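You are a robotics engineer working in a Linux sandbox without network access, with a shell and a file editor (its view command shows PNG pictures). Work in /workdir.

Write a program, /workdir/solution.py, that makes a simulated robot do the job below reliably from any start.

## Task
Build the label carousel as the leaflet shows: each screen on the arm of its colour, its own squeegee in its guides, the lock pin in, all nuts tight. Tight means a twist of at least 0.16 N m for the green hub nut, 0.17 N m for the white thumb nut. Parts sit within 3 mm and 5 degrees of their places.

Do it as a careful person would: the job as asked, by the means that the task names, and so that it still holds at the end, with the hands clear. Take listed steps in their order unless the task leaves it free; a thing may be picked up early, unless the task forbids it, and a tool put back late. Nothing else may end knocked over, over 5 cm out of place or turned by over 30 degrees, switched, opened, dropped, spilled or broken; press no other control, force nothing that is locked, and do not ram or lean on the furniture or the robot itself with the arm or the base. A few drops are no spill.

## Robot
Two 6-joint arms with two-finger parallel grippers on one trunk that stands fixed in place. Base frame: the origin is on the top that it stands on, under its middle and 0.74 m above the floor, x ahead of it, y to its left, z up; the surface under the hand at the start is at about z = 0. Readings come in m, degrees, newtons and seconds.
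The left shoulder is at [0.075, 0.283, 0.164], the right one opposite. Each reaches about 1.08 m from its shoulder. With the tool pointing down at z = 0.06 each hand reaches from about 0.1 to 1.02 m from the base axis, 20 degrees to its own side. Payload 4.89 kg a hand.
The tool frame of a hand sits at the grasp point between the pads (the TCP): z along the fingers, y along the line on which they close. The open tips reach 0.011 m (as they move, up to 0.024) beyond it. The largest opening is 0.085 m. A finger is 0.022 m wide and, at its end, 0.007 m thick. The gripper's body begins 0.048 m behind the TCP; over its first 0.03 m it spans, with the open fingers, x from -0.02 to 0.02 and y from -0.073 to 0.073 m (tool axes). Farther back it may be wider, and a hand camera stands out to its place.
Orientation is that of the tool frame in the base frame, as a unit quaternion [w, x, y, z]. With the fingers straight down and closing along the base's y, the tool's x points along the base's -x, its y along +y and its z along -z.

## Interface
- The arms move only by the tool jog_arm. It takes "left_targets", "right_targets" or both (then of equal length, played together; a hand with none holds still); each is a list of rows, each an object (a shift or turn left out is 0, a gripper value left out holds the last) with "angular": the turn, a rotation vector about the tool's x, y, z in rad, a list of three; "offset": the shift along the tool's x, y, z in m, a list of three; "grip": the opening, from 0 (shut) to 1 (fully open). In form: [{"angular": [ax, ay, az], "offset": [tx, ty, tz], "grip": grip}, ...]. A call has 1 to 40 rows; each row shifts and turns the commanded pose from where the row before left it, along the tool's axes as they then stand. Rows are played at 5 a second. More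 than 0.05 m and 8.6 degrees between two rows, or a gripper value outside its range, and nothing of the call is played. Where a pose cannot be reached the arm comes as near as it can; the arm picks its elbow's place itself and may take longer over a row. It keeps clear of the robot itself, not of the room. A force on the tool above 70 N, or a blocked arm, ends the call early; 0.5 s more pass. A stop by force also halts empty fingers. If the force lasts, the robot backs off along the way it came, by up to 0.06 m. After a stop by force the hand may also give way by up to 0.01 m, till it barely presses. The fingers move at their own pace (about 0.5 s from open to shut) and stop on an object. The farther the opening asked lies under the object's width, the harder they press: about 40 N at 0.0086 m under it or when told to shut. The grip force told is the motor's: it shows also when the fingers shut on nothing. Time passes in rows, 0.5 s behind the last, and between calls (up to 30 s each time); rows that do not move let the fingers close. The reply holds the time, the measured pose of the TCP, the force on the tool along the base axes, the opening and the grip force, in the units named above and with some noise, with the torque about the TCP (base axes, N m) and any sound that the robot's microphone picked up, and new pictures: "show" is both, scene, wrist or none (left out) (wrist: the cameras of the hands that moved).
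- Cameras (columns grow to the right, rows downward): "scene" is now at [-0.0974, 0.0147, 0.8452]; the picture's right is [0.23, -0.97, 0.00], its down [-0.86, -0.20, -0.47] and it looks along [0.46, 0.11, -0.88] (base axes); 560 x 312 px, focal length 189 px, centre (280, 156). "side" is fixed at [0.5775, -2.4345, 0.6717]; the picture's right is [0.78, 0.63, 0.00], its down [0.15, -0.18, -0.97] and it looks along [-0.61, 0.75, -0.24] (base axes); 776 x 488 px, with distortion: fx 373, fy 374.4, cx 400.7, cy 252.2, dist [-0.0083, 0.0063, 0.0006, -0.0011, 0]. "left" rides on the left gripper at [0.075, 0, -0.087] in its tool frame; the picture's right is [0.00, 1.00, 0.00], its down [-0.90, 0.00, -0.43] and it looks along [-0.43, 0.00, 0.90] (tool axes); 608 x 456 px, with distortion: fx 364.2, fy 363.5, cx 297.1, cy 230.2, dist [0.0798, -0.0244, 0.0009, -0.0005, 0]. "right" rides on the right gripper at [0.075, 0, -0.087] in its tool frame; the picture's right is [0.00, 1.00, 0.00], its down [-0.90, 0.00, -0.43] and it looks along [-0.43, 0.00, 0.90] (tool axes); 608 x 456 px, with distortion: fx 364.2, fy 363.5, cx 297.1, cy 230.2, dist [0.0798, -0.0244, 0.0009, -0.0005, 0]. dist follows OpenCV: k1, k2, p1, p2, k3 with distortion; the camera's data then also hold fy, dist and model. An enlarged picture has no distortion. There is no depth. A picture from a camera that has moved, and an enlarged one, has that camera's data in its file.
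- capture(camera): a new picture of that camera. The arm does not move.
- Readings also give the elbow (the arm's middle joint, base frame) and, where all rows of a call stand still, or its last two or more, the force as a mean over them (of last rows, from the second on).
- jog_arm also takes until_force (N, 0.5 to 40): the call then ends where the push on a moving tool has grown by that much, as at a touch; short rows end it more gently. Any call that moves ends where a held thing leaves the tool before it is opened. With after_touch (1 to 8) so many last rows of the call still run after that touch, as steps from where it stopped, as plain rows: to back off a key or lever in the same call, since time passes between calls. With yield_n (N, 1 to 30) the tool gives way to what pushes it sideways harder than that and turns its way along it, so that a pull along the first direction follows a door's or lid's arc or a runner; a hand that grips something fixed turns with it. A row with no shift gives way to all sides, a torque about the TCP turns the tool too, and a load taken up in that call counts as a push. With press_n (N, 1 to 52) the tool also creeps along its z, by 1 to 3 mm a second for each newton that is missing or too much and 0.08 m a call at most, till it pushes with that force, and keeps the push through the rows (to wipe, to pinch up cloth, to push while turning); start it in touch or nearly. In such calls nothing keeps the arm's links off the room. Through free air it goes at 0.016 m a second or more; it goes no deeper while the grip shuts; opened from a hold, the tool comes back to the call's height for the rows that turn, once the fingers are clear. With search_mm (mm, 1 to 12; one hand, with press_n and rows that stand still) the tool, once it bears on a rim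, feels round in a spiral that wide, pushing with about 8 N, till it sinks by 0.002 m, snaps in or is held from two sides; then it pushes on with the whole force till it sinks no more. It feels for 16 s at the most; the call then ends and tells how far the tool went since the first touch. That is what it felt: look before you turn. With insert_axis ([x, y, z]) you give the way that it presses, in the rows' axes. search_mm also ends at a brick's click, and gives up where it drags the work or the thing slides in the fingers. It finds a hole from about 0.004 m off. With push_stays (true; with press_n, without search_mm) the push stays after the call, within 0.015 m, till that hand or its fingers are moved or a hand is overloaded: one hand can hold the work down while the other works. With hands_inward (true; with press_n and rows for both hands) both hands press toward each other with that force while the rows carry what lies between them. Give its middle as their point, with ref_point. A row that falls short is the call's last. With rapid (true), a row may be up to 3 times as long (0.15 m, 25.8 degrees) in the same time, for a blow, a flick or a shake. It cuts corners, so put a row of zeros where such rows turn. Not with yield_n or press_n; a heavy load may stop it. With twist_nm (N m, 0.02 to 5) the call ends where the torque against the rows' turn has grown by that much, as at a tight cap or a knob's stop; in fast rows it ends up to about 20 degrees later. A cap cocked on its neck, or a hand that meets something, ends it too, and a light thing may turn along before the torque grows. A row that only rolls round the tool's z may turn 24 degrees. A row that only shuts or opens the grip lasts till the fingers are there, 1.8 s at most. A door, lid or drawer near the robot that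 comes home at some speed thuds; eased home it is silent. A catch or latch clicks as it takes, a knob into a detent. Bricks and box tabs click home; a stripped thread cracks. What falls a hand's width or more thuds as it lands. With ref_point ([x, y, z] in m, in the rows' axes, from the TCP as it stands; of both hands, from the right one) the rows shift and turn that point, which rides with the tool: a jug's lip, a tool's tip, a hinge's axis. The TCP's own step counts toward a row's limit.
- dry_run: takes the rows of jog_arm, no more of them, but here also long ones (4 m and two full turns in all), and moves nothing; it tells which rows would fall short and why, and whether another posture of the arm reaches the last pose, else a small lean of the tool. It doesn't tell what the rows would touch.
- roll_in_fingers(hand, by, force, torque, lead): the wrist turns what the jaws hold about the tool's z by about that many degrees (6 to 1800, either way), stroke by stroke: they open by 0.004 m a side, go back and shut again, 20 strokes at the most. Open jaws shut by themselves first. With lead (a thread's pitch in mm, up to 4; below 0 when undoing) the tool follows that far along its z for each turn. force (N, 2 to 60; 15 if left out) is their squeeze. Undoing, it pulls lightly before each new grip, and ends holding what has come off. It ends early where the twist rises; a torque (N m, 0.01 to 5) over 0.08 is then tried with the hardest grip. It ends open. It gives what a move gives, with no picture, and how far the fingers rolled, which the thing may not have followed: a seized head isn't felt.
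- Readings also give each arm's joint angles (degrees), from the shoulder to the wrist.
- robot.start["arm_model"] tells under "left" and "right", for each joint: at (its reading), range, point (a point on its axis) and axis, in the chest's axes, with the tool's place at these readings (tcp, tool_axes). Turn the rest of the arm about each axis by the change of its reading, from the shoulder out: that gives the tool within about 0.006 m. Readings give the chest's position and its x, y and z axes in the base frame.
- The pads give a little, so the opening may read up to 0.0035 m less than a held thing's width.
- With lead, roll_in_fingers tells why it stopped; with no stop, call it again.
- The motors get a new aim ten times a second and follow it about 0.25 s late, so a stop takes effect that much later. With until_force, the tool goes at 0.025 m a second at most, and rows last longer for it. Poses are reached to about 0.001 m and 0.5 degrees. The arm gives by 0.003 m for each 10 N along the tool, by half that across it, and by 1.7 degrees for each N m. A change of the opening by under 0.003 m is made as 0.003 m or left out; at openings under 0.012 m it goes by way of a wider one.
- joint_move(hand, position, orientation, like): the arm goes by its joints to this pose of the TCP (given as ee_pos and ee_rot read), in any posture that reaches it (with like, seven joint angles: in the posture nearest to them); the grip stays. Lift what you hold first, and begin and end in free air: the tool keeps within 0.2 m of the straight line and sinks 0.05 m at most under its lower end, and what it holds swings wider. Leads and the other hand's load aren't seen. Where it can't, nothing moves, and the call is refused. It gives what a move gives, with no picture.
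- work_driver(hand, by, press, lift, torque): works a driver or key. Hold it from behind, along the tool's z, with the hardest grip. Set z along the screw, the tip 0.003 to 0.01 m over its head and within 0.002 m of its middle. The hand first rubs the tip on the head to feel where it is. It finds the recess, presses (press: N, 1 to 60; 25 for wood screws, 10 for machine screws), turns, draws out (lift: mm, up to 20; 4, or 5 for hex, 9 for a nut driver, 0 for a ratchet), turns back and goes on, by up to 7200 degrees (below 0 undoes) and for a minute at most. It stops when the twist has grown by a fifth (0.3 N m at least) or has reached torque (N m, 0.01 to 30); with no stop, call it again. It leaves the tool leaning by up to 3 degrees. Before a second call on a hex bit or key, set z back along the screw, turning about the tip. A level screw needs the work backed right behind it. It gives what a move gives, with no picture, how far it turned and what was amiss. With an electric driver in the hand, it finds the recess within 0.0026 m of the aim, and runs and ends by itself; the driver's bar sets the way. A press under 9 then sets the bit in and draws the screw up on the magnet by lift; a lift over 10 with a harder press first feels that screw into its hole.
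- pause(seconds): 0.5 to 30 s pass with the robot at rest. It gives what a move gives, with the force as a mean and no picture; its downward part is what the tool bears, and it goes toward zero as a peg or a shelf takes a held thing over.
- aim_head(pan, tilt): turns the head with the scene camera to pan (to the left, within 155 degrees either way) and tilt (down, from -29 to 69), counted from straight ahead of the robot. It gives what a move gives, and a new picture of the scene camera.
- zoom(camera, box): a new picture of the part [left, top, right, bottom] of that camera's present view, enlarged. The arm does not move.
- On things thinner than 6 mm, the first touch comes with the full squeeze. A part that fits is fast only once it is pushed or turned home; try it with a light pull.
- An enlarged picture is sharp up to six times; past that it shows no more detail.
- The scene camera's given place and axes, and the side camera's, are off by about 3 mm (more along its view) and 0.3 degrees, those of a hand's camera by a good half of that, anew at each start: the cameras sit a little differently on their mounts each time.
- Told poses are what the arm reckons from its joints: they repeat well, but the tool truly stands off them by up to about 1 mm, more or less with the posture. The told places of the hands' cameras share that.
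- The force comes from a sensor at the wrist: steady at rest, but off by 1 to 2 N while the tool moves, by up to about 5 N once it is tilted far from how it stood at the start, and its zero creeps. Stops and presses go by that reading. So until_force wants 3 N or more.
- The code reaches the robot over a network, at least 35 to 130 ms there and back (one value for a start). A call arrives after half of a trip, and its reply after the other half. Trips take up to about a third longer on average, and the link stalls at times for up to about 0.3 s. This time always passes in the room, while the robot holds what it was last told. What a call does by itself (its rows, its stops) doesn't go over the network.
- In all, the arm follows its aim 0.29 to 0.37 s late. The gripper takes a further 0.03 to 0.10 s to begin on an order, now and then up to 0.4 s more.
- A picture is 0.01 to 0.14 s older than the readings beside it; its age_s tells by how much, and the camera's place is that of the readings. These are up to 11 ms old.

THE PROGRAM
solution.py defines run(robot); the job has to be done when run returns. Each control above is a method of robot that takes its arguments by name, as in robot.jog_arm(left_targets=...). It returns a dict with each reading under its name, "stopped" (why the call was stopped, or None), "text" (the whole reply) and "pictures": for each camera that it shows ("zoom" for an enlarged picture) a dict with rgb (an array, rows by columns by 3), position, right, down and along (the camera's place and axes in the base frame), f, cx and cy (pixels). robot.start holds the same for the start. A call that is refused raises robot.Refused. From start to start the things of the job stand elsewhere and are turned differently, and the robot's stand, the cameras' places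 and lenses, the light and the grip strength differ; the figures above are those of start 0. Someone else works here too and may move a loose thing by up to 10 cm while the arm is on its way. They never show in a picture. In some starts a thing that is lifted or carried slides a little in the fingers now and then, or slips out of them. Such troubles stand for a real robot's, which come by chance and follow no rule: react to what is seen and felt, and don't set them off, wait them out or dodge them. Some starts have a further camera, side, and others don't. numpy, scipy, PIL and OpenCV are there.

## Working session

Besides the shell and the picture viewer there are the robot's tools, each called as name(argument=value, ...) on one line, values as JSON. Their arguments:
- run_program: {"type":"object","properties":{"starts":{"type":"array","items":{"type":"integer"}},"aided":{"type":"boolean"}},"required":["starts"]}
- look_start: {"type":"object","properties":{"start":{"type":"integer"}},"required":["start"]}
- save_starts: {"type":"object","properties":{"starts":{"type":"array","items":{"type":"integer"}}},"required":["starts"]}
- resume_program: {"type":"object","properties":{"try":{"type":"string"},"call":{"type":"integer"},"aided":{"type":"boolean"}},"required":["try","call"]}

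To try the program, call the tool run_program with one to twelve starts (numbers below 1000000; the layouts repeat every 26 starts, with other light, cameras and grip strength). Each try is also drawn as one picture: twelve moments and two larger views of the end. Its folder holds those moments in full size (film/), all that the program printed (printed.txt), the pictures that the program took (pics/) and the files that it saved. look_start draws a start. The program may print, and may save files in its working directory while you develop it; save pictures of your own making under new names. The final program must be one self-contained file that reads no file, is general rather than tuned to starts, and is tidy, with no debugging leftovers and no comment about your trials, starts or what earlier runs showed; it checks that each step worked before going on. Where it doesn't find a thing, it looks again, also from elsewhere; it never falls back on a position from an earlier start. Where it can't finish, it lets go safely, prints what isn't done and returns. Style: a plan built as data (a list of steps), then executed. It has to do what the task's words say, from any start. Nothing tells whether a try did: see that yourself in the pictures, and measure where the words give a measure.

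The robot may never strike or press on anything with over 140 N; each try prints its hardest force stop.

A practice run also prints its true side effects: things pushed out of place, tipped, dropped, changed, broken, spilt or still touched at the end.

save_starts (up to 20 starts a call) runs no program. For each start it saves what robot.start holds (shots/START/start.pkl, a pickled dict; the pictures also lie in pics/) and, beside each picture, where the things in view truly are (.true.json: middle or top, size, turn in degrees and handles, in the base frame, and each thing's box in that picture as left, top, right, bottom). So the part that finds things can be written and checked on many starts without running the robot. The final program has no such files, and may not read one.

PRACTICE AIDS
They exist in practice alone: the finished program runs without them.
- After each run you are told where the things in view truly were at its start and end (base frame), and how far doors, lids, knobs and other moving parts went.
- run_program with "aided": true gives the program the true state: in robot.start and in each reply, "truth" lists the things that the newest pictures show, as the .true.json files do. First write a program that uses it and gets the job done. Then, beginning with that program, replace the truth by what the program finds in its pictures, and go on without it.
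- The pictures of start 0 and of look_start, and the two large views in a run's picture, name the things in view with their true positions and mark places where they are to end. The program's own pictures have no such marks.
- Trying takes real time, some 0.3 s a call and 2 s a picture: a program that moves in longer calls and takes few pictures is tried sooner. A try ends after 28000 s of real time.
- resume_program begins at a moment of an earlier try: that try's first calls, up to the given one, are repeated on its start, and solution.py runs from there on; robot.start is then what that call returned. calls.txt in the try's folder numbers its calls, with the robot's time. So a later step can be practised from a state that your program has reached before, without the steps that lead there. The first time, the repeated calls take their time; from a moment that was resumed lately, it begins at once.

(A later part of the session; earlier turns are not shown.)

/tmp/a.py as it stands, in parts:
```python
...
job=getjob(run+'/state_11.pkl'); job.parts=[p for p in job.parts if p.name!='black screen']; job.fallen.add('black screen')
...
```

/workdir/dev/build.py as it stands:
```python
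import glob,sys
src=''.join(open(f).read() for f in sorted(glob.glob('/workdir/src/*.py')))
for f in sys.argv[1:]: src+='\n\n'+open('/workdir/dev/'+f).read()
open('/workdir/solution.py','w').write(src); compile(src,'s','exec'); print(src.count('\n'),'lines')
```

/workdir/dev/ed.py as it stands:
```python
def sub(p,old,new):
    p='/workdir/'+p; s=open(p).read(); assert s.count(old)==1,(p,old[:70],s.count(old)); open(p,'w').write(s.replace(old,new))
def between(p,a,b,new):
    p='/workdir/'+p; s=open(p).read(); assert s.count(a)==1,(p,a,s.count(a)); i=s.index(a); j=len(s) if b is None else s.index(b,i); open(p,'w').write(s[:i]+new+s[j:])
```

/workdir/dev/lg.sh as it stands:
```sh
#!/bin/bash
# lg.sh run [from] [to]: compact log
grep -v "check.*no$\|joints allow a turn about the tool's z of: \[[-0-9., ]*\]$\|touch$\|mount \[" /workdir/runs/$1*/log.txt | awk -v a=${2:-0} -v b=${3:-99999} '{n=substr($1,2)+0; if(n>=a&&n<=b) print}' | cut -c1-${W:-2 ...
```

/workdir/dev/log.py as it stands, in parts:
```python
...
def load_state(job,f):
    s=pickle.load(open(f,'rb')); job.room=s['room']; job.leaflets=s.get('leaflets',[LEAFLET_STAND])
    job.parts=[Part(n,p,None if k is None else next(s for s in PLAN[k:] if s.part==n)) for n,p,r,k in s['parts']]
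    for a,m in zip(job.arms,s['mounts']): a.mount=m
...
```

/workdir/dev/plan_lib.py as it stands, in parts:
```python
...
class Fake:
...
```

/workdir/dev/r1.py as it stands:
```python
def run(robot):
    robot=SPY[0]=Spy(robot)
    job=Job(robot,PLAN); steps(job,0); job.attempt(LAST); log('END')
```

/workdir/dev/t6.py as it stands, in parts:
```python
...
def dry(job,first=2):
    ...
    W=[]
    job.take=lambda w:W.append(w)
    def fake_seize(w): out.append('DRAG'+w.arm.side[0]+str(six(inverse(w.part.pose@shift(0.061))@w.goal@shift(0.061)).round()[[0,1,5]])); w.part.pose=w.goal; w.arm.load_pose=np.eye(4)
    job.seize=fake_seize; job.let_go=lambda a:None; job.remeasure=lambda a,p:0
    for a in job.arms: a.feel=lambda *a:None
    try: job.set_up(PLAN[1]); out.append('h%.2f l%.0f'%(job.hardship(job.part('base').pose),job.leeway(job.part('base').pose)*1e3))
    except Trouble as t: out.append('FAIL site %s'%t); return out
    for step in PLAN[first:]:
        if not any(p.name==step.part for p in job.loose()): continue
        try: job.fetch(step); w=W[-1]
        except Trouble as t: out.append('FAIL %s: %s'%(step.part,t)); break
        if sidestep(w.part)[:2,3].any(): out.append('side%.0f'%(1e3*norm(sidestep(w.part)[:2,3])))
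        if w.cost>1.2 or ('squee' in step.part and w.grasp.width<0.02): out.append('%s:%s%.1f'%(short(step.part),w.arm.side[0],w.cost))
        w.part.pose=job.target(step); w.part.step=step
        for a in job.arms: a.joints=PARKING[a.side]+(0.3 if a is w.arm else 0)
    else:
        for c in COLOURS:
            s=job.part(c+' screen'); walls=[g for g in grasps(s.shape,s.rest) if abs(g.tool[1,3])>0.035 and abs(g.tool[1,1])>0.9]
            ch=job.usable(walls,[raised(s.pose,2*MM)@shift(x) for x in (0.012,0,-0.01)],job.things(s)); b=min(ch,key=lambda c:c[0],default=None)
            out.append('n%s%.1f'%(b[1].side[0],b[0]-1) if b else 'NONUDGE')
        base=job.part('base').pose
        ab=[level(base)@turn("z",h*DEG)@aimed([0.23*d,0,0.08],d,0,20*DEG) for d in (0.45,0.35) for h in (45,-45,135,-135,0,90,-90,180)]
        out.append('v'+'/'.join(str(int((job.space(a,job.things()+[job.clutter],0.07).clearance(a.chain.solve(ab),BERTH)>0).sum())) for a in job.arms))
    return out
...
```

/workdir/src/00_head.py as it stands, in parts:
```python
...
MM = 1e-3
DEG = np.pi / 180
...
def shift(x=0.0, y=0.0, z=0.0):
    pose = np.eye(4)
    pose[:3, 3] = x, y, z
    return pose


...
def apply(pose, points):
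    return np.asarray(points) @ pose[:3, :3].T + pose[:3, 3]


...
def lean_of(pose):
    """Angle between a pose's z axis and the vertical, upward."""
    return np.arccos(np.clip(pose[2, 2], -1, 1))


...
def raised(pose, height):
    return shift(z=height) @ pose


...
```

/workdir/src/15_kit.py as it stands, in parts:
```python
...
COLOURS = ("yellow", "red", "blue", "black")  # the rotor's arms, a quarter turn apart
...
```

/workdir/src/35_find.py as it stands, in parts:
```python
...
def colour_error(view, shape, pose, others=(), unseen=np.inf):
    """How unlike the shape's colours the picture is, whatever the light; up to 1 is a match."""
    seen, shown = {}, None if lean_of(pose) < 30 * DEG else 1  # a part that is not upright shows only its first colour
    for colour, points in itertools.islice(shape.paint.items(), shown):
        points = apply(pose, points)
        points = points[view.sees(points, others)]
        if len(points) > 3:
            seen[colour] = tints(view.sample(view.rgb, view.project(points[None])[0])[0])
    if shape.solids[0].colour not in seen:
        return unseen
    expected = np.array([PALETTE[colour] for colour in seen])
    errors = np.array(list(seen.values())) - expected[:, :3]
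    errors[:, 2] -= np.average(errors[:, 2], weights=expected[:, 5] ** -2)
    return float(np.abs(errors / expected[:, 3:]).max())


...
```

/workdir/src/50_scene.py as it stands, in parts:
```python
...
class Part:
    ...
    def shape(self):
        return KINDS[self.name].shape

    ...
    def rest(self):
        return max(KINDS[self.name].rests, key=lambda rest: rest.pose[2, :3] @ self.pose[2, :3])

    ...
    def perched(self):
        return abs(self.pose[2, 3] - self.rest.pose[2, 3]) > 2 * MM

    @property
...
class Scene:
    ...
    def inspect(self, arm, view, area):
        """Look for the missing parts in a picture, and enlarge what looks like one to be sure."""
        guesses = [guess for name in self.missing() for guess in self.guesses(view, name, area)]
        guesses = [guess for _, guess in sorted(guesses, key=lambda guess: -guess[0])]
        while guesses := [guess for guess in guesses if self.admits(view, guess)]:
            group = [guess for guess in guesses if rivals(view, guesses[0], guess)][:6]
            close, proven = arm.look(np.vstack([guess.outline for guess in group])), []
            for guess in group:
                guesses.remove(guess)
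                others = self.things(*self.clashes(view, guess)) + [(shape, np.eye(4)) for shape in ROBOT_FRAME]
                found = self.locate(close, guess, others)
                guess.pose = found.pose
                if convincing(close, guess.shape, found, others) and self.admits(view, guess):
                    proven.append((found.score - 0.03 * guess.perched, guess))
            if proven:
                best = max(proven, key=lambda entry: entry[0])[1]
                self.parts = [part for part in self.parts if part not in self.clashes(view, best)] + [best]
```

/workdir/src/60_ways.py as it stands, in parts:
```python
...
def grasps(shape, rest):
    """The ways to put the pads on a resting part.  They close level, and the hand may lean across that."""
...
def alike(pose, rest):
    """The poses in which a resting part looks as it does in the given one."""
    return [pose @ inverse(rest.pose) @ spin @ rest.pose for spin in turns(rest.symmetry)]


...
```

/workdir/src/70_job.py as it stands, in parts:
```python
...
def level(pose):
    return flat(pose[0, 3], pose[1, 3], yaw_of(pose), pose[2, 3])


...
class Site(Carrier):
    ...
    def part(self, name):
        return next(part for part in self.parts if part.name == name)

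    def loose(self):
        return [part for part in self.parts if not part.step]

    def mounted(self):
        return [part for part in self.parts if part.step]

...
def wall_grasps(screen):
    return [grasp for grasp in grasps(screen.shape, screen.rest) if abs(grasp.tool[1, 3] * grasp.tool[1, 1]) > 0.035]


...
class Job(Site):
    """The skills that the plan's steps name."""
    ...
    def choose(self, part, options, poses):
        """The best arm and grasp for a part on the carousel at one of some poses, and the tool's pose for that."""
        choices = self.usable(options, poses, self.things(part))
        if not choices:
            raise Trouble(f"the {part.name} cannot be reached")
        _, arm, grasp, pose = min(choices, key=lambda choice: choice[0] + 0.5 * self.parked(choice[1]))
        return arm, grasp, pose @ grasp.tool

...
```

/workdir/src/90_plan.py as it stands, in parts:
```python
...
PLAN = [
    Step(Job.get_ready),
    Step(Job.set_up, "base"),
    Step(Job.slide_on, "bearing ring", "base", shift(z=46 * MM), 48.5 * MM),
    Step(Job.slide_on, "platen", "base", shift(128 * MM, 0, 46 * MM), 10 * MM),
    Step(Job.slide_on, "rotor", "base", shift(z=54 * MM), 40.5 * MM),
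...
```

```bash
cd /workdir && cat > dev/o.py <<'EOF'
# offline helpers
exec(open('/workdir/dev/t6.py').read().rsplit("\nif __name__",1)[0])
def getjob(f):
    n=int(f.split('start')[1].split('/')[0]); job=Job(Fake(n%26),PLAN); load_state(job,'/workdir/runs/'+f); job.part('base').step=PLAN[1]; return job
EOF
sed -i '1s#.*#exec(open("/workdir/dev/o.py").read())#' /tmp/a.py; python /tmp/a.py
```

```text
[401, 405, 418, 419, 423, 427, 428, 432, 436, 437] [41, 44, 45, 46, 47, 48, 49, 50, 51, 52, 53, 54, 55, 56, 59, 60, 63, 64, 65]
418 7.5s
  0.84 (244.6 611.0 12.1 yaw 160.5 lean 6.0) 174  | 0.93 z12 l174.1 True | 0.85 z13 l174.2 True | 0.89 z13 l174.1 True
  0.78 (3.3 695.2 35.3 yaw -19.0 lean 5.1) 175  | 0.84 z38 l174.6 True | 0.82 z37 l174.9 True | 0.92 z38 l174.5 True
  0.71 (244.5 612.3 1.0 yaw 160.7 lean 4.8) 5  | 0.85 z1 l4.7 True | 0.85 z-2 l5.4 True | 0.89 z-3 l5.5 True
  0.64 (243.8 610.5 -1.4 yaw 161.5 lean 5.6) 6  | 0.82 z-6 l6.1 True | 0.85 z-2 l5.4 True | 0.89 z-3 l5.5 True
  0.63 (160.3 629.8 67.3 yaw -12.9 lean 3.8) 176  | 0.64 z71 l177.4 False | 0.52 z67 l175.4 False | 0.50 z66 l175.1 False
  0.62 (160.3 630.2 69.7 yaw -12.9 lean 3.1) 177  | 0.63 z72 l177.4 False | 0.67 z73 l172.6 False | 0.84 z74 l176.8 False
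  0.61 (358.7 324.1 64.9 yaw 78.1 lean 4.3) 176  | 0.00 z65 l175.7 False | 0.00 z65 l175.7 False | 0.00 z65 l175.7 False
427 6.3s
  0.78 (245.1 610.7 13.0 yaw 160.5 lean 4.7) 175  | 0.94 z14 l174.6 True | 0.86 z14 l174.6 True | 0.91 z13 l174.6 True
  0.73 (3.9 697.5 25.4 yaw -20.1 lean 1.5) 178  | 0.84 z38 l174.7 True | 0.81 z37 l174.9 True | 0.88 z37 l174.8 True
  0.71 (244.2 611.4 -2.4 yaw 160.5 lean 4.2) 4  | 0.88 z-3 l5.4 True | 0.85 z-2 l5.4 True | 0.89 z-3 l5.5 True
  0.70 (28.5 759.7 175.4 yaw -43.0 lean 88.7) 89  | 0.19 z175 l90.4 False | 0.00 z175 l88.7 False | 0.00 z175 l88.7 False
  0.70 (266.3 535.8 178.4 yaw -86.0 lean 87.6) 92  | 0.19 z178 l92.4 False | 0.00 z178 l92.4 False | 0.00 z178 l92.4 False
  0.67 (270.9 536.2 207.7 yaw -115.0 lean 87.6) 92  | 0.45 z208 l93.2 False | 0.00 z208 l92.4 False | 0.00 z208 l92.4 False
  0.62 (232.4 543.6 247.9 yaw -70.5 lean 87.6) 92  | 0.22 z248 l92.5 False | 0.00 z248 l92.4 False | 0.00 z248 l92.4 False
436 7.4s
  0.80 (245.2 610.4 12.8 yaw 160.6 lean 5.7) 174  | 0.94 z13 l174.3 True | 0.87 z13 l174.4 True | 0.91 z13 l174.4 True
  0.75 (275.1 555.0 176.7 yaw 63.2 lean 88.3) 92  | 0.39 z176 l91.5 False | 0.00 z177 l91.7 False | 0.00 z177 l91.7 False
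  0.74 (243.7 610.9 -2.7 yaw 160.5 lean 5.4) 5  | 0.88 z-3 l5.4 True | 0.85 z-2 l5.4 True | 0.89 z-3 l5.5 True
  0.73 (4.7 695.9 32.9 yaw -19.9 lean 2.5) 177  | 0.84 z38 l174.7 True | 0.87 z38 l174.7 True | 0.85 z37 l174.9 True
  0.70 (254.7 557.0 213.7 yaw 78.3 lean 88.3) 92  | 0.23 z214 l91.8 False | 0.00 z214 l91.7 False | 0.00 z214 l91.7 False
  0.68 (248.5 557.1 241.8 yaw 55.6 lean 88.3) 92  | 0.32 z244 l92.7 False | 0.00 z242 l91.7 False | 0.00 z242 l91.7 False
  0.66 (244.6 609.0 6.4 yaw 160.3 lean 2.9) 3  | 0.89 z-2 l5.4 True | 0.85 z-2 l5.4 True | 0.89 z-3 l5.5 True
0 (33, 'lock pin'); 1 (36, 'bearing ring'); 2 (9, 'lock pin'); 3 (38, 'hub nut'); 4 (47, 'thumb nut'); 5 (12, 'lock pin'); 6 (22, 'red screen'); 7 (31, 'thumb nut'); 8 (37, 'thumb nut'); 9 (16, 'lock pin'); 10 (36, 'black screen'); 11 (28, 'thumb nut'); 12 (47, 'thumb nut'); 13 (36, 'thumb nut'); 14 (43, 'bearing ring'); 15 (20, 'thumb nut'); 16 (37, 'hub nut'); 17 (17, 'lock pin'); 18 (19, 'thumb nut'); 19 (43, 'collar'); 20 (22, 'thumb nut'); 21 (45, 'thumb nut'); 22 (50, 'red screen'); 23 (28, 'red screen'); 24 (47, 'platen'); 25 (20, 'thumb nut'); 
```

```bash
cd /workdir && cat > /tmp/e4.py <<'EOF'
exec(open('/workdir/dev/ed.py').read())
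sub('src/35_find.py','''    seen, shown = {}, None if lean_of(pose) < 30 * DEG else 1  # a part that is not upright shows only its first colour
    for colour, points in itertools.islice(shape.paint.items(), shown):
        points = apply(pose, points)
''','''    seen, shown = {}, shape.solids if lean_of(pose) < 30 * DEG else shape.bodies  # the marks are on top
    for colour in shape.paint.keys() & {solid.colour for solid in shown}:
        points = apply(pose, shape.paint[colour])
''')
sub('src/50_scene.py','''        return abs(self.pose[2, 3] - self.rest.pose[2, 3]) > 2 * MM
''','''        """Whether the part seems to lie or lean on something."""
        return np.abs(apply(self.pose - self.rest.pose, self.shape.corners)[:, 2]).max() > 2.5 * MM
''')
sub('src/50_scene.py','found.score - 0.03 * guess.perched','found.score - 0.05 * guess.perched')
EOF
python /tmp/e4.py; sed -i '/^for n in range(26)/,$d' /tmp/a.py; python /tmp/a.py | head -9
python - <<'EOF'
exec(open('/workdir/dev/ed.py').read())
sub('dev/t6.py',"        if not any(p.name==step.part for p in job.loose()): continue\n","""        if step.skill is Job.straighten:
            s=job.part(step.host); nut=next(p for p in job.mounted() if p.step.host==step.host)
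            try: a,g,t=job.choose(s,wall_grasps(s),[raised(s.pose,2*MM)@shift(x) for x in (-0.01,0,0.012)]); b=job.choose(nut,list(filter(upright_grasp,grasps(nut.shape,nut.rest))),alike(level(nut.pose),nut.rest))[0]; out.append('s'+a.side[0]+b.side[0])
            except Trouble as t: out.append('NOSTRAIGHT %s'%t)
        if not any(p.name==step.part for p in job.loose()): continue
""")
between('dev/t6.py',"        for c in COLOURS:\n","        base=job.part('base').pose","")
EOF
time dev/all6.sh
```

```text
[401, 405, 418, 419, 423, 427, 428, 432, 436, 437] [41, 44, 45, 46, 47, 48, 49, 50, 51, 52, 53, 54, 55, 56, 59, 60, 63, 64, 65]
418 7.7s
  0.80 (244.6 611.0 12.1 yaw 160.5 lean 6.0) 174  | 0.93 z12 l174.1 True | 0.85 z13 l174.2 True | 0.89 z13 l174.1 True
  0.71 (244.5 612.3 1.0 yaw 160.7 lean 4.8) 5  | 0.88 z-3 l5.4 True | 0.85 z-2 l5.4 True | 0.89 z-3 l5.5 True
  0.64 (243.8 610.5 -1.4 yaw 161.5 lean 5.6) 6  | 0.82 z-6 l6.1 True | 0.85 z-2 l5.4 True | 0.89 z-3 l5.5 True
  0.63 (160.3 629.8 67.3 yaw -12.9 lean 3.8) 176  | 0.64 z71 l177.4 False | 0.52 z67 l175.4 False | 0.50 z66 l175.1 False
  0.62 (160.3 630.2 69.7 yaw -12.9 lean 3.1) 177  | 0.63 z72 l177.4 False | 0.67 z73 l172.6 False | 0.84 z74 l176.8 False
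  0.60 (3.3 695.2 35.3 yaw -19.0 lean 5.1) 175  | 0.84 z38 l174.6 True | 0.82 z37 l174.9 True | 0.92 z38 l174.5 True
  0.57 (358.7 324.1 64.9 yaw 78.1 lean 4.3) 176  | 0.00 z65 l175.7 False | 0.00 z65 l175.7 False | 0.00 z65 l175.7 False
                               ~~~~^^^^^^^^^^^^^^^^^^^^^^^^^^^^^^^^^^^^^^^^^^^^^^^^^^^^
                     ~~~^^^^^
    print(n,' '.join(dry(job)),'%.0fs'%(time.time()-t),flush=True)
    s=job.part(step.host); nut=next(p for p in job.mounted() if p.step.host==step.host)
  File "/workdir/dev/t6.py", line 20, in dry
  File "/workdir/dev/t6.py", line 54, in <module>
0 h0.52 l31 <locpin l2.9> locpin:l1.8 <redS r1.1> srr srr srr srr v8/14 13s
StopIteration
Traceback (most recent call last):
1 h0.52 l44 <locpin r2.1> locpin:r1.6 <redS r1.8> <blaS l1.8/> <tn l1.0/> <tn r0.1> <tn r0.5> srr srr srr srr v10/8 19s
2 h0.55 l36 <locpin l2.7> locpin:r1.8 <redS l3.0> blaS:l1.7 sll sll sll sll v4/12 14s
3 h0.52 l31 <locpin r1.6> locpin:l1.8 <tn r0.0> side22 srr srr srr srr v8/14 13s
4 h0.52 l19 locpin:r2.2 redS:r1.2 <tn l1.1/> srr srr srr srr v7/14 10s
5 h0.52 l27 <pla r1.8 side21> <locpin r1.7> locpin:r1.8 <blaS r1.8/> <tn r0.6> srr srr srr srr v8/14 14s
6 <locpin r1.6> <blaS r0.4> DRAGr[ 51. -70. -15.] h0.52 l19 <redS r2.7 side30> locpin:r1.8 <tn r0.1> srr srr srr srr v10/2 35s
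7 h0.52 l27 <locpin l1.7> locpin:l1.8 <tn r2.7> redS:l2.8 <tn r0.0> <tn r0.0> sll sll sll sll v5/14 12s
8 h0.52 l19 locpin:r2.2 <hubnut r0.0> redS:l1.3 <tn l1.1> <tn r0.1> <tn r0.1> sll sll sll sll v2/15 10s
9 h0.52 l29 <locpin r1.7> locpin:r1.6 srr srr srr srr v7/10 11s
10 h0.52 l24 <locpin l2.2> locpin:r1.8 <hubnut r0.1> <redS l0.8> <blaS r1.9> <tn r0.2> <tn r0.2> sll sll sll sll v4/12 14s
11 h0.52 l37 <locpin l1.7> locpin:r1.9 <redS l2.5> <blaS r1.2> <tn r0.2> sll sll sll sll v6/10 14s
12 h0.52 l36 <locpin l2.6> locpin:l1.8 redS:r2.2 <tn r2.7/> srr srr srr srr v8/14 12s
13 <pla l0.1> DRAGr[ 85. -52. -10.] h0.52 l32 <locpin r1.6> locpin:r1.6 side9 redS:r2.4 <tn l3.3/> srr srr srr srr v9/1 24s
14 h0.52 l26 <locpin r2.6> locpin:r1.6 <hubnut r0.2> <redS r1.2> <tn r0.2> srr srr srr srr v10/6 12s
15 h0.52 l32 <pla l3.4 side13> <locpin l2.2> locpin:r1.8 <hubnut l0.5> yelS:r1.6 <redS l1.5> <tn r1.9/ side5> sll sll sll sll v6/14 15s
17 h1.09 l20 <pla r2.8 side10> <locpin l3.7> locpin:r1.8 <redS l2.6 side20> blaS:r2.0 sll sll sll sll yelQ:l1.6 v5/10 12s
18 h0.52 l26 <locpin l2.9> <col r1.2> locpin:r2.7 <blaS l1.7> <tn r2.0/ side8> <tn r0.1> sll sll sll sll v0/14 14s
19 h0.52 l23 <pla l2.3> <locpin l3.2> locpin:l1.8 <hubnut r0.1> blaS:l1.7 <tn l1.7> <tn l3.7/> <tn l0.9> <tn r0.2> sll sll sll sll v0/15 17s
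20 h0.52 l26 <locpin l2.4> locpin:r1.8 <tn l4.6/ side4> <redS l0.8> <tn r0.2> sll sll sll sll v6/10 19s
21 h0.55 l40 <locpin l1.8> locpin:r1.6 hubnut:l1.2 <redS l2.2> blaS:l2.0 sll sll sll sll v4/12 10s
22 h0.52 l41 <locpin l2.6> locpin:r1.8 <redS l2.8> <blaS l1.8/> <tn r0.5> srr srr srr srr v8/10 14s
23 h0.52 l31 side5 rot:l1.6 locpin:r2.6 side9 <tn r1.0> srr srr srr srr v8/14 9s
24 h0.52 l36 <pla r1.4> locpin:l2.0 <redS l2.7> <tn r0.6> sll sll sll sll v7/13 12s
25 h0.52 l33 <col r0.7> <locpin l4.5> locpin:l1.9 <bluS l1.2> <blaS r1.8> <tn l3.8/ side6> sll sll sll sll v0/14 15s
real	3m12.550s
user	5m57.849s
sys	0m22.100s
```

```bash
cd /workdir && python dev/build.py log.py r1.py && python dev/lint.py; rm -rf /tmp/src_11; cp -r src /tmp/src_11; df -h /workdir | tail -1
```

```text
2404 lines
undefined set()
unknown attrs {('self', 'name')}
unused {'_', 'run'}
long []
/dev/vda        252G  3.1G   79G   4% /
```

run_program(starts=[147,149,155,132,135,137])

```text
start 147: the program ran to its end; ended at 1654 s after 895 calls; force stops 0; side effects: none; picture: runs/033_start147/film.png
truly, at the start (base frame, m): carousel base middle [0.289, 0.41, 0.047], turned -90.0 degrees; white platen middle [0.095, 0.302, 0.006], turned -63.0 degrees; brass bearing ring middle [0.08, 0.191, 0.004], turned -101.0 degrees; four-armed rotor middle [0.346, 0.64, 0.017], turned -87.0 degrees; white collar middle [0.531, 0.061, 0.004], turned -38.0 degrees; yellow screen middle [0.48, 0.308, 0.014], turned -2.0 degrees; small yellow squeegee middle [0.467, 0.131, 0.033], turned -90.0 degrees; red screen middle [0.083, 0.582, 0.014], turned -48.0 degrees; small red squeegee middle [0.399, 0.131, 0.033], turned -90.0 degrees; blue screen middle [0.478, 0.484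, 0.014], turned -180.0 degrees; small blue squeegee middle [0.501, 0.131, 0.033], turned -90.0 degrees; black screen middle [0.235, 0.249, 0.014], turned 11.0 degrees; small black squeegee middle [0.433, 0.131, 0.033], turned -90.0 degrees; orange lock pin middle [0.401, 0.52, 0.007], turned 71.0 degrees; green hub nut middle [0.201, 0.011, 0.008], turned -56.0 degrees; exposure tube middle [0.365, 0.022, 0.02], turned -90.0 degrees
truly, at the end (base frame, m): carousel base middle [0.289, 0.41, 0.047], turned -90.0 degrees; white platen middle [0.222, 0.41, 0.052], turned -90.0 degrees; four-armed rotor middle [0.35, 0.409, 0.071], turned -90.0 degrees; yellow screen middle [0.246, 0.409, 0.076], turned -90.0 degrees; small yellow squeegee middle [0.191, 0.409, 0.091], turned 90.0 degrees; red screen middle [0.351, 0.305, 0.076], turned 0.0 degrees; small red squeegee middle [0.352, 0.249, 0.091], turned 0.0 degrees; blue screen middle [0.455, 0.41, 0.076], turned 91.0 degrees; small blue squeegee middle [0.51, 0.41, 0.091], turned -89.0 degrees; black screen middle [0.349, 0.513, 0.076], turned -180.0 degrees; small black squeegee middle [0.35, 0.569, 0.091], turned 1.0 degrees; orange lock pin middle [0.325, 0.384, 0.061], turned -96.0 degrees; green hub nut middle [0.35, 0.41, 0.09], turned 40.0 degrees; white thumb nut middle [0.29, 0.409, 0.085], turned 117.0 degrees; white thumb nut middle [0.41, 0.41, 0.085], turned 88.0 degrees; white thumb nut middle [0.351, 0.349, 0.085], turned -68.0 degrees
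truly, parts that move: light switch rocker turns from -7 (shut) to 7 (open) degrees: 7 at the start, 7 to 7 on the way, 7 at the end
[131] slide on platen (base): the platen is not in the fingers

start 149: the program ran to its end; ended at 2285 s after 1134 calls; force stops 0; side effects: none; picture: runs/033_start149/film.png
truly, at the start (base frame, m): carousel base middle [0.35, 0.585, 0.047], turned -98.0 degrees; white platen middle [0.137, 0.579, 0.006], turned -105.0 degrees; brass bearing ring middle [0.629, 0.309, 0.004], turned 152.0 degrees; four-armed rotor middle [0.4, 0.798, 0.017], turned -90.0 degrees; white collar middle [0.537, 0.127, 0.004], turned 16.0 degrees; yellow screen middle [0.525, 0.417, 0.014], turned 0.0 degrees; small yellow squeegee middle [0.517, 0.281, 0.033], turned -90.0 degrees; red screen middle [0.155, 0.713, 0.014], turned 5.0 degrees; small red squeegee middle [0.449, 0.281, 0.033], turned -90.0 degrees; blue screen middle [0.525, 0.703, 0.014], turned 180.0 degrees; small blue squeegee middle [0.551, 0.281, 0.033], turned -90.0 degrees; black screen middle [0.3, 0.381, 0.014], turned -81.0 degrees; small black squeegee middle [0.483, 0.281, 0.033], turned -90.0 degrees; orange lock pin middle [0.391, 0.476, 0.007], turned 83.0 degrees; green hub nut middle [0.172, 0.233, 0.008], turned 160.0 degrees; white thumb nut middle [0.419, 0.435, 0.008], turned -110.0 degrees
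truly, at the end (base frame, m): carousel base middle [0.347, 0.599, 0.047], turned -104.0 degrees; white platen middle [0.282, 0.615, 0.052], turned 75.0 degrees; four-armed rotor middle [0.406, 0.584, 0.071], turned -104.0 degrees; yellow screen middle [0.304, 0.609, 0.076], turned -104.0 degrees; small yellow squeegee middle [0.251, 0.622, 0.091], turned 76.0 degrees; red screen middle [0.38, 0.483, 0.076], turned -14.0 degrees; small red squeegee middle [0.368, 0.43, 0.091], turned -14.0 degrees; blue screen middle [0.507, 0.561, 0.064], turned -103.0 degrees; small blue squeegee middle [0.609, 0.328, 0.005], turned 14.0 degrees; black screen middle [0.43, 0.686, 0.076], turned 167.0 degrees; small black squeegee middle [0.483, 0.281, 0.033], turned -90.0 degrees; orange lock pin middle [0.375, 0.566, 0.063], turned 29.0 degrees; green hub nut middle [0.406, 0.584, 0.09], turned -161.0 degrees; white thumb nut middle [0.391, 0.526, 0.085], turned -64.0 degrees; white thumb nut middle [0.42, 0.643, 0.086], turned 33.0 degrees
[361] slide on red screen (rotor): the left arm did not get where it was sent (stopped in row 6 (left hand): the held thing left the tool; the commanded pose is now the measured one)
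[361] slide on red screen (rotor): the red screen is not in the fingers
[398] slide on blue screen (rotor): the left arm did not get where it was sent (stopped in row 6 (left hand): the held thing left the tool; the commanded pose is now the measured one)
[398] slide on blue screen (rotor): the blue screen is not in the fingers
[477] slide on black screen (rotor): the left arm did not get where it was sent (stopped in row 9 (left hand): the held thing left the tool; the commanded pose is now the measured one)
[477] slide on black screen (rotor): the black screen is not in the fingers
[482] slide on black screen (rotor): the black screen cannot be reached
[547] slide on black screen (rotor): the rotor is not where it was
[577] slide on black screen (rotor): the rotor is not where it was
[603] slide on black screen (rotor): the rotor is not where it was
[689] screw on thumb nut (red screen): the thumb nut is not where it was
[1057] slide on blue squeegee (blue screen): the blue squeegee does not go down
[1074] slide on blue squeegee (blue screen): the blue squeegee does not go down
[1097] slide on blue squeegee (blue screen): the left arm did not get where it was sent (stopped in row 7 (left hand): the held thing left the tool; the commanded pose is now the measured one)
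[1097] slide on blue squeegee (blue screen): the blue squeegee is not in the fingers
[1102] slide on blue squeegee (blue screen): the blue squeegee cannot be reached
[1107] slide on blue squeegee (blue screen): the blue squeegee cannot be reached
[1111] slide on blue squeegee (blue screen): the blue squeegee cannot be reached
[1115] slide on blue squeegee (blue screen): the blue squeegee cannot be reached
[1119] slide on blue squeegee (blue screen): the blue squeegee cannot be reached
[1123] slide on blue squeegee (blue screen): the blue squeegee cannot be reached
[1127] slide on blue squeegee (blue screen): the blue squeegee cannot be reached
[1131] slide on blue squeegee (blue screen): the blue squeegee cannot be reached
[1131] FAILED 22 blue squeegee

start 155: the program ran to its end; ended at 1809 s after 905 calls; force stops 0; side effects: none; picture: runs/033_start155/film.png
truly, at the start (base frame, m): carousel base middle [0.339, 0.56, 0.047], turned -90.0 degrees; white platen middle [0.403, 0.458, 0.006], turned -81.0 degrees; brass bearing ring middle [0.197, 0.201, 0.004], turned 14.0 degrees; four-armed rotor middle [0.366, 0.804, 0.017], turned 83.0 degrees; yellow screen middle [0.528, 0.431, 0.014], turned 1.0 degrees; small yellow squeegee middle [0.517, 0.281, 0.033], turned -90.0 degrees; red screen middle [0.146, 0.686, 0.014], turned -90.0 degrees; small red squeegee middle [0.449, 0.281, 0.033], turned -90.0 degrees; blue screen middle [0.517, 0.605, 0.014], turned 175.0 degrees; small blue squeegee middle [0.551, 0.281, 0.033], turned -90.0 degrees; black screen middle [0.281, 0.395, 0.014], turned -3.0 degrees; small black squeegee middle [0.483, 0.281, 0.033], turned -90.0 degrees; orange lock pin middle [0.153, 0.576, 0.007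], turned -153.0 degrees; green hub nut middle [0.375, 0.375, 0.008], turned -139.0 degrees; white thumb nut middle [0.617, 0.228, 0.008], turned 60.0 degrees; light switch rocker middle [0.25, 0.885, 0.453], turned to 7.0 degrees (shut -7.0, open 7.0)
truly, at the end (base frame, m): carousel base middle [0.339, 0.56, 0.047], turned -90.0 degrees; white platen middle [0.271, 0.56, 0.052], turned -90.0 degrees; four-armed rotor middle [0.4, 0.56, 0.071], turned -90.0 degrees; yellow screen middle [0.296, 0.559, 0.076], turned -90.0 degrees; small yellow squeegee middle [0.24, 0.56, 0.091], turned -90.0 degrees; red screen middle [0.4, 0.455, 0.076], turned 0.0 degrees; small red squeegee middle [0.401, 0.4, 0.091], turned 0.0 degrees; blue screen middle [0.504, 0.56, 0.076], turned 90.0 degrees; small blue squeegee middle [0.559, 0.559, 0.091], turned -90.0 degrees; black screen middle [0.399, 0.664, 0.076], turned -180.0 degrees; small black squeegee middle [0.398, 0.719, 0.091], turned 0.0 degrees; orange lock pin middle [0.374, 0.534, 0.062], turned 50.0 degrees; green hub nut middle [0.4, 0.56, 0.09], turned -114.0 degrees; white thumb nut middle [0.4, 0.5, 0.085], turned 128.0 degrees; white thumb nut middle [0.46, 0.56, 0.085], turned -179.0 degrees; white thumb nut middle [0.4, 0.62, 0.085], turned -90.0 degrees
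truly, parts that move: light switch rocker turns from -7 (shut) to 7 (open) degrees: 7 at the start, 7 to 7 on the way, 7 at the end
[89] slide on bearing ring (base): the left arm did not get where it was sent (stopped in row 5 (left hand): the held thing left the tool; the commanded pose is now the measured one)
[89] slide on bearing ring (base): the bearing ring is not in the fingers
[104] slide on bearing ring (base): the bearing ring is not in the fingers
[417] slide on blue screen (rotor): the left arm did not get where it was sent (stopped in row 5 (left hand): the held thing left the tool; the commanded pose is now the measured one)
[417] slide on blue screen (rotor): the blue screen is not in the fingers
[432] slide on blue screen (rotor): the left arm did not get where it was sent (stopped in row 6 (left hand): the held thing left the tool; the commanded pose is now the measured one)
[432] slide on blue screen (rotor): the blue screen is not in the fingers

start 132: the program ran to its end; ended at 1428 s after 763 calls; force stops 0; side effects: none; picture: runs/033_start132/film.png
truly, at the start (base frame, m): carousel base middle [0.313, 0.459, 0.047], turned -88.0 degrees; white platen middle [0.364, 0.318, 0.006], turned -92.0 degrees; four-armed rotor middle [0.378, 0.7, 0.017], turned -168.0 degrees; yellow screen middle [0.516, 0.326, 0.014], turned 9.0 degrees; small yellow squeegee middle [0.517, 0.181, 0.033], turned -90.0 degrees; red screen middle [0.165, 0.621, 0.014], turned 166.0 degrees; small red squeegee middle [0.449, 0.181, 0.033], turned -90.0 degrees; blue screen middle [0.533, 0.599, 0.014], turned -178.0 degrees; small blue squeegee middle [0.551, 0.181, 0.033], turned -90.0 degrees; black screen middle [0.216, 0.289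, 0.014], turned 78.0 degrees; small black squeegee middle [0.483, 0.181, 0.033], turned -90.0 degrees; orange lock pin middle [0.436, 0.565, 0.007], turned 0.0 degrees; green hub nut middle [0.469, 0.483, 0.008], turned 59.0 degrees; white thumb nut middle [0.615, 0.198, 0.008], turned -158.0 degrees; white thumb nut middle [0.353, 0.241, 0.008], turned -116.0 degrees; white thumb nut middle [0.401, 0.253, 0.008], turned -97.0 degrees
truly, at the end (base frame, m): carousel base middle [0.313, 0.459, 0.047], turned -88.0 degrees; white platen middle [0.246, 0.457, 0.052], turned -88.0 degrees; four-armed rotor middle [0.375, 0.46, 0.071], turned -88.0 degrees; yellow screen middle [0.271, 0.456, 0.076], turned -88.0 degrees; red screen middle [0.378, 0.356, 0.076], turned 1.0 degrees; small red squeegee middle [0.379, 0.3, 0.091], turned 1.0 degrees; blue screen middle [0.479, 0.464, 0.076], turned 92.0 degrees; small blue squeegee middle [0.535, 0.466, 0.091], turned -88.0 degrees; black screen middle [0.371, 0.564, 0.076], turned -178.0 degrees; small black squeegee middle [0.37, 0.62, 0.091], turned 2.0 degrees; orange lock pin middle [0.35, 0.434, 0.061], turned -95.0 degrees; green hub nut middle [0.374, 0.46, 0.09], turned 57.0 degrees; white thumb nut middle [0.373, 0.52, 0.085], turned -140.0 degrees; white thumb nut middle [0.377, 0.4, 0.085], turned -38.0 degrees; white thumb nut middle [0.315, 0.458, 0.085], turned -21.0 degrees; white thumb nut middle [0.435, 0.463, 0.085], turned 54.0 degrees

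start 135: the program ran to its end; ended at 1644 s after 839 calls; force stops 0; side effects: none; picture: runs/033_start135/film.png
truly, at the start (base frame, m): carousel base middle [0.339, 0.26, 0.047], turned -90.0 degrees; white platen middle [0.1, 0.295, 0.006], turned -29.0 degrees; brass bearing ring middle [0.333, -0.024, 0.004], turned -1.0 degrees; four-armed rotor middle [0.4, 0.498, 0.017], turned -90.0 degrees; yellow screen middle [0.491, 0.11, 0.014], turned -2.0 degrees; small yellow squeegee middle [0.517, -0.019, 0.033], turned -90.0 degrees; red screen middle [0.275, 0.403, 0.014], turned 180.0 degrees; small red squeegee middle [0.449, -0.019, 0.033], turned -90.0 degrees; blue screen middle [0.525, 0.403, 0.014], turned 180.0 degrees; small blue squeegee middle [0.551, -0.019, 0.033], turned -90.0 degrees; black screen middle [0.33, 0.098, 0.014], turned -61.0 degrees; small black squeegee middle [0.483, -0.019, 0.033], turned -90.0 degrees; orange lock pin middle [0.376, 0.342, 0.007], turned -56.0 degrees; green hub nut middle [0.385, -0.041, 0.008], turned 8.0 degrees; white thumb nut middle [0.268, -0.06, 0.008], turned 59.0 degrees; white thumb nut middle [0.178, 0.013, 0.008], turned 113.0 degrees
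truly, at the end (base frame, m): carousel base middle [0.339, 0.26, 0.047], turned -90.0 degrees; white platen middle [0.272, 0.26, 0.052], turned -91.0 degrees; four-armed rotor middle [0.4, 0.26, 0.071], turned -90.0 degrees; yellow screen middle [0.296, 0.26, 0.076], turned -90.0 degrees; small yellow squeegee middle [0.24, 0.259, 0.091], turned -90.0 degrees; red screen middle [0.399, 0.156, 0.076], turned 0.0 degrees; small red squeegee middle [0.399, 0.1, 0.091], turned 0.0 degrees; blue screen middle [0.504, 0.259, 0.076], turned 89.0 degrees; small blue squeegee middle [0.559, 0.258, 0.091], turned -91.0 degrees; black screen middle [0.399, 0.364, 0.076], turned -179.0 degrees; small black squeegee middle [0.399, 0.419, 0.091], turned 0.0 degrees; orange lock pin middle [0.374, 0.234, 0.062], turned -168.0 degrees; green hub nut middle [0.4, 0.26, 0.09], turned 27.0 degrees; white thumb nut middle [0.4, 0.2, 0.085], turned 41.0 degrees; white thumb nut middle [0.46, 0.26, 0.085], turned 83.0 degrees; white thumb nut middle [0.4, 0.32, 0.085], turned -65.0 degrees
[227] lock lock pin (rotor): the lock pin is not in the fingers
[349] slide on yellow screen (rotor): the right arm did not get where it was sent (stopped in row 5 (right hand): the held thing left the tool; the commanded pose is now the measured one)
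[349] slide on yellow screen (rotor): the yellow screen is not in the fingers

start 137: the program ran to its end; ended at 1622 s after 831 calls; force stops 0; side effects: none; picture: runs/033_start137/film.png
truly, at the start (base frame, m): carousel base middle [0.347, 0.37, 0.047], turned -87.0 degrees; white platen middle [0.416, 0.267, 0.006], turned -86.0 degrees; brass bearing ring middle [0.396, 0.179, 0.004], turned -114.0 degrees; four-armed rotor middle [0.367, 0.588, 0.017], turned -88.0 degrees; white collar middle [0.304, 0.015, 0.004], turned 160.0 degrees; yellow screen middle [0.506, 0.174, 0.014], turned 88.0 degrees; small yellow squeegee middle [0.517, 0.081, 0.033], turned -90.0 degrees; red screen middle [0.176, 0.546, 0.014], turned -123.0 degrees; small red squeegee middle [0.449, 0.081, 0.033], turned -90.0 degrees; blue screen middle [0.526, 0.525, 0.014], turned -175.0 degrees; small blue squeegee middle [0.551, 0.081, 0.033], turned -90.0 degrees; black screen middle [0.297, 0.15, 0.014], turned -11.0 degrees; small black squeegee middle [0.483, 0.081, 0.033], turned -90.0 degrees; orange lock pin middle [0.501, 0.402, 0.007], turned -17.0 degrees; green hub nut middle [0.189, 0.176, 0.008], turned 177.0 degrees; white thumb nut middle [0.248, 0.267, 0.008], turned 176.0 degrees
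truly, at the end (base frame, m): carousel base middle [0.347, 0.37, 0.047], turned -87.0 degrees; white platen middle [0.28, 0.367, 0.052], turned -88.0 degrees; brass bearing ring middle [0.409, 0.373, 0.05], turned -85.0 degrees; four-armed rotor middle [0.408, 0.372, 0.071], turned -87.0 degrees; yellow screen middle [0.304, 0.367, 0.076], turned -87.0 degrees; small yellow squeegee middle [0.249, 0.363, 0.091], turned -87.0 degrees; red screen middle [0.413, 0.268, 0.076], turned 2.0 degrees; small red squeegee middle [0.416, 0.213, 0.091], turned -177.0 degrees; blue screen middle [0.512, 0.377, 0.076], turned 93.0 degrees; small blue squeegee middle [0.568, 0.38, 0.091], turned -87.0 degrees; black screen middle [0.403, 0.476, 0.076], turned -177.0 degrees; small black squeegee middle [0.401, 0.532, 0.091], turned 3.0 degrees; orange lock pin middle [0.384, 0.346, 0.061], turned -94.0 degrees; green hub nut middle [0.408, 0.373, 0.09], turned -177.0 degrees; white thumb nut middle [0.468, 0.375, 0.085], turned 67.0 degrees; white thumb nut middle [0.411, 0.312, 0.085], turned 16.0 degrees
[325] slide on red screen (rotor): the red screen is not in the fingers
```

```bash
cd /workdir; W=190 dev/lg.sh 033_start149 345 620 | grep -v "every row is in reach"
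```

```text
[347 t601 c75]   lower off [ 0.03  0.55 -0.52] F [-1.   0.1  0.9] M [-0.05 -0.14  0.01] open 24.0
[350 t604 c75]   placed yellow screen score 0.92 n 336 (410.0 576.2 63.8 yaw 172.2 lean 1.9) target (409.9 575.7 62.0 yaw 172.1 lean 0.0)
[350 t604 c75] STATE 9
[350 t604 c75] WAY red screen left cost 0.13 pick (150.5 754.9 26.7 yaw -84.8 lean 0.0) place (401.2 513.3 88.8 yaw -97.9 lean 0.0)
[354 t610 c75]   check red screen (146.1 817.1 -0.1 yaw -85.0 lean 0.0) score 0.93 n 353 col 0.32 OK
[361 t620 c75]      > jog_arm {} stopped in row 6 (left hand): the held thing left the tool; the commanded pose is now the measured one
[361 t620 c75] PRINT slide on red screen (rotor): the left arm did not get where it was sent (stopped in row 6 (left hand): the held thing left the tool; the commanded pose is now the measur
[361 t620 c75] PRINT slide on red screen (rotor): the red screen is not in the fingers
[366 t625 c80]   check red screen (142.8 826.2 16.6 yaw -83.9 lean 0.3) score 0.83 n 338 col 0.45 OK
[366 t625 c90]   check red screen (142.8 826.0 -2.0 yaw -83.8 lean 1.4) score 0.79 n 386 col 0.45 OK
[366 t625 c93]   check red screen (154.9 749.6 161.3 yaw 99.3 lean 83.8) score 0.81 n 239 col 1.68 OK
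[366 t625 c94] WAY red screen left cost 0.42 pick (149.5 764.0 26.3 yaw -83.8 lean 1.4) place (401.2 513.3 88.8 yaw -97.9 lean 0.0)
[370 t647 c94]   check red screen (143.6 825.4 0.1 yaw -83.9 lean 0.2) score 0.93 n 354 col 0.37 OK
[381 t663 c95]   held score 0.96 n 318 change in tool [ 0.13  0.19 -0.53 -0.17 -0.06  0.09] opening 24.0
[381 t663 c99]   host rotor score 0.79 n 317 (410.3 575.2 54.5 yaw 171.1 lean 1.3) change [-0.4   0.5   0.18  0.12  0.21 -1.01] 2 views
[384 t672 c99]   lower off [-0.15 -0.25  0.06] F [-0.6  0.   0.6] M [ 0.05 -0.1  -0.02] open 24.0
[387 t674 c99]   placed red screen score 0.91 n 336 (410.4 575.1 66.8 yaw -99.0 lean 4.6) target (410.2 575.2 62.0 yaw -98.9 lean 0.0)
[387 t674 c99] STATE 10
[387 t674 c100] WAY blue screen left cost 0.06 pick (524.5 661.7 27.0 yaw -89.9 lean 0.0) place (472.4 565.4 88.8 yaw 171.1 lean 0.0)
[391 t679 c100]   check blue screen (525.0 597.8 0.0 yaw 90.1 lean 0.0) score 0.90 n 298 col 0.42 OK
[398 t688 c100]      > jog_arm {} stopped in row 6 (left hand): the held thing left the tool; the commanded pose is now the measured one
[398 t688 c100] PRINT slide on blue screen (rotor): the left arm did not get where it was sent (stopped in row 6 (left hand): the held thing left the tool; the commanded pose is now the meas
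[398 t688 c100] PRINT slide on blue screen (rotor): the blue screen is not in the fingers
[403 t695 c108]   check blue screen (528.0 592.1 15.4 yaw 91.6 lean 0.3) score 0.90 n 431 col 0.38 OK
[403 t695 c108]   check blue screen (528.0 591.8 0.9 yaw 91.6 lean 0.6) score 0.85 n 489 col 0.39 OK
[403 t695 c117]   check blue screen (527.7 592.1 13.7 yaw 91.4 lean 1.9) score 0.76 n 353 col 0.38 OK
[403 t695 c129] WAY blue screen left cost 3.72 pick (526.9 632.5 28.8 yaw -88.5 lean 24.6) place (142.4 761.0 137.6 yaw -0.0 lean 65.5)
[407 t729 c130]   check blue screen (529.3 591.6 16.0 yaw 91.6 lean 0.1) score 0.90 n 379 col 0.68 OK
[417 t747 c130]   held score 0.89 n 62 change in tool [-0.44  0.19  0.05  0.01  0.05  0.13] opening 24.0
[423 t754 c130]   check blue screen (155.9 761.2 178.0 yaw -148.8 lean 89.9) score 0.81 n 93 col 1.41 OK
[423 t754 c132] WAY blue screen left cost 3.45 pick (180.9 761.3 138.1 yaw 0.3 lean 30.1) place (104.6 761.0 25.1 yaw -0.0 lean 60.0)
[427 t762 c132]   check blue screen (156.1 761.3 177.6 yaw 149.6 lean 89.9) score 0.91 n 473 col 0.18 OK
[436 t777 c133]   held score 0.90 n 430 change in tool [ 2.74 -0.15  4.14  0.38  0.28 -0.  ] opening 24.0
[442 t785 c138]   check blue screen (65.0 761.9 -2.5 yaw -0.4 lean 5.4) score 0.87 n 372 col 0.30 OK
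[442 t785 c138] WAY blue screen left cost 0.47 pick (125.2 761.4 30.2 yaw -0.4 lean 5.4) place (472.4 565.4 88.8 yaw -8.9 lean 0.0)
[446 t795 c138]   check blue screen (65.5 761.7 -2.9 yaw -0.3 lean 5.6) score 0.93 n 368 col 0.59 OK
[457 t809 c139]   held score 0.95 n 310 change in tool [ 0.21 -0.29 -0.06  0.07 -0.26  0.1 ] opening 24.0
[457 t809 c144]   host rotor score 0.79 n 270 (410.9 575.4 54.4 yaw 171.4 lean 1.2) change [-0.55 -0.3  -0.07 -0.09 -0.3   0.33] 2 views
[461 t820 c144]   lower off [0.02 0.08 1.14] F [-0.5 -0.7  0.2] M [ 0.03 -0.03  0.02] open 24.0
[464 t823 c144]   placed blue screen score 0.92 n 338 (410.4 575.8 66.6 yaw -8.6 lean 3.2) target (410.8 575.4 62.0 yaw -8.6 lean 0.0)
[464 t823 c144] STATE 11
[464 t823 c145] WAY black screen left cost 1.92 pick (299.8 343.9 31.6 yaw -170.5 lean 30.0) place (183.4 725.9 31.5 yaw -150.0 lean 30.0)
[468 t832 c145]   check black screen (402.2 398.4 0.3 yaw -170.4 lean 0.1) score 0.87 n 426 col 0.53 OK
[477 t844 c146]      > jog_arm {} stopped in row 9 (left hand): the held thing left the tool; the commanded pose is now the measured one
[477 t844 c146] PRINT slide on black screen (rotor): the left arm did not get where it was sent (stopped in row 9 (left hand): the held thing left the tool; the commanded pose is now the mea
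[477 t844 c146] PRINT slide on black screen (rotor): the black screen is not in the fingers
[482 t851 c156]   check black screen (337.3 492.3 15.5 yaw 160.6 lean 0.3) score 0.84 n 323 col 0.45 OK
[482 t851 c166]   check black screen (337.3 492.4 0.2 yaw 160.6 lean 0.5) score 0.79 n 389 col 0.45 OK
[482 t851 c205] PRINT slide on black screen (rotor): the black screen cannot be reached
[486 t894 c215]   check black screen (337.4 492.3 14.8 yaw 160.6 lean 0.5) score 0.85 n 364 col 0.45 OK
[486 t894 c215]   check black screen (337.3 492.4 -1.5 yaw 160.6 lean 0.6) score 0.83 n 434 col 0.37 OK
[486 t894 c224]   check black screen (95.8 577.3 15.9 yaw -19.4 lean 0.3) score 0.73 n 313 col 1.06 OK
[486 t894 c253] WAY black screen left cost 3.97 pick (221.6 493.3 31.1 yaw 160.7 lean 30.6) place (266.3 291.2 31.5 yaw 150.0 lean 30.0)
[490 t937 c254]   check black screen (337.2 492.8 -1.2 yaw 160.8 lean 0.4) score 0.86 n 495 col 0.22 OK
[499 t950 c254]   held score 0.87 n 222 change in tool [-0.23 -0.02 -0.33  0.08 -0.16 -0.37] opening 8.8
[505 t958 c254]   check black screen (379.7 269.3 0.2 yaw 150.2 lean 0.0) score 0.84 n 242 col inf OK
[505 t958 c255] WAY black screen left cost 1.11 pick (325.0 300.6 27.1 yaw -29.8 lean 0.0) place (420.2 637.7 88.8 yaw -98.6 lean 0.0)
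[510 t968 c255]   check black screen (380.3 269.2 -0.1 yaw 150.2 lean 0.1) score 0.89 n 431 col 0.31 OK
[522 t984 c255]   held score 0.89 n 149 change in tool [-0.31  0.06  0.79 -0.   -0.33  0.14] opening 24.0
[522 t984 c259]   host rotor score 0.23 n 87 (410.3 581.0 54.3 yaw 171.3 lean 1.8) change [ 1.41 -5.37 -0.25 -0.28  0.69 -0.09] 2 views
[547 t1030 c266] PRINT slide on black screen (rotor): the rotor is not where it was
[552 t1038 c266]   held score 0.92 n 155 change in tool [-0.07 -0.09  0.62 -0.01  2.83 -0.06] opening 24.0
[552 t1038 c270]   host rotor score 0.22 n 84 (410.2 580.6 53.6 yaw 172.1 lean 2.2) change [ 1.38 -4.96 -0.9  -1.17 -0.12  0.71] 2 views
[577 t1084 c276] PRINT slide on black screen (rotor): the rotor is not where it was
[580 t1089 c276]   held score 0.92 n 153 change in tool [-0.22 -0.13 -0.19 -0.01  0.12 -0.01] opening 24.0
[586 t1097 c276]   check black screen (380.0 269.3 -0.1 yaw 149.9 lean 0.0) score 0.91 n 319 col 0.89 OK
[586 t1097 c277] WAY black screen left cost 0.69 pick (334.4 295.8 28.5 yaw -30.1 lean 12.0) place (418.7 627.5 90.6 yaw -98.6 lean 12.0)
[590 t1100 c277]   check black screen (379.9 269.4 -0.2 yaw 149.9 lean 0.1) score 0.88 n 306 col 0.44 OK
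[600 t1115 c277]   held score 0.89 n 171 change in tool [ 0.16  1.11  0.51 -0.01 -0.05  0.28] opening 24.0
[600 t1115 c279]   host rotor score 0.21 n 18 (409.1 575.3 54.9 yaw 170.0 lean 1.2) change [ 1.71  0.4   0.47  0.56 -1.65 -1.45] 1 views
[603 t1123 c279]   check yellow screen (405.1 585.5 62.0 yaw 168.5 lean 0.0) score 0.69 n 320 col 0.42 OK
[603 t1123 c279] PRINT slide on black screen (rotor): the rotor is not where it was
[606 t1130 c280]   held score 0.90 n 173 change in tool [-0.43  0.17  0.19 -0.    0.03 -0.08] opening 24.0
[606 t1130 c281]   host rotor score 0.74 n 63 (405.6 584.7 54.0 yaw 168.0 lean 1.2) change [-0.62  0.21 -0.44 -0.06 -0.04  0.31] 1 views
[610 t1137 c281]   lower off [ 0.34  0.27 -0.93] F [-0.6  1.5  3. ] M [-0.27 -0.02 -0.05] open 24.0
[613 t1140 c282]   placed black screen score 0.85 n 290 (406.0 584.3 65.7 yaw 78.2 lean 3.0) target (405.5 584.7 62.0 yaw 78.0 lean 0.0)
[613 t1140 c282] STATE 12
[613 t1140 c283] WAY thumb nut left cost 1.49 pick (192.5 483.5 30.2 yaw -165.0 lean 36.0) place (376.9 281.1 30.2 yaw 180.0 lean 36.0)
[617 t1147 c283]   check thumb nut (186.5 480.2 -0.1 yaw 15.0 lean 0.0) score 0.90 n 115 col 0.65 OK
```

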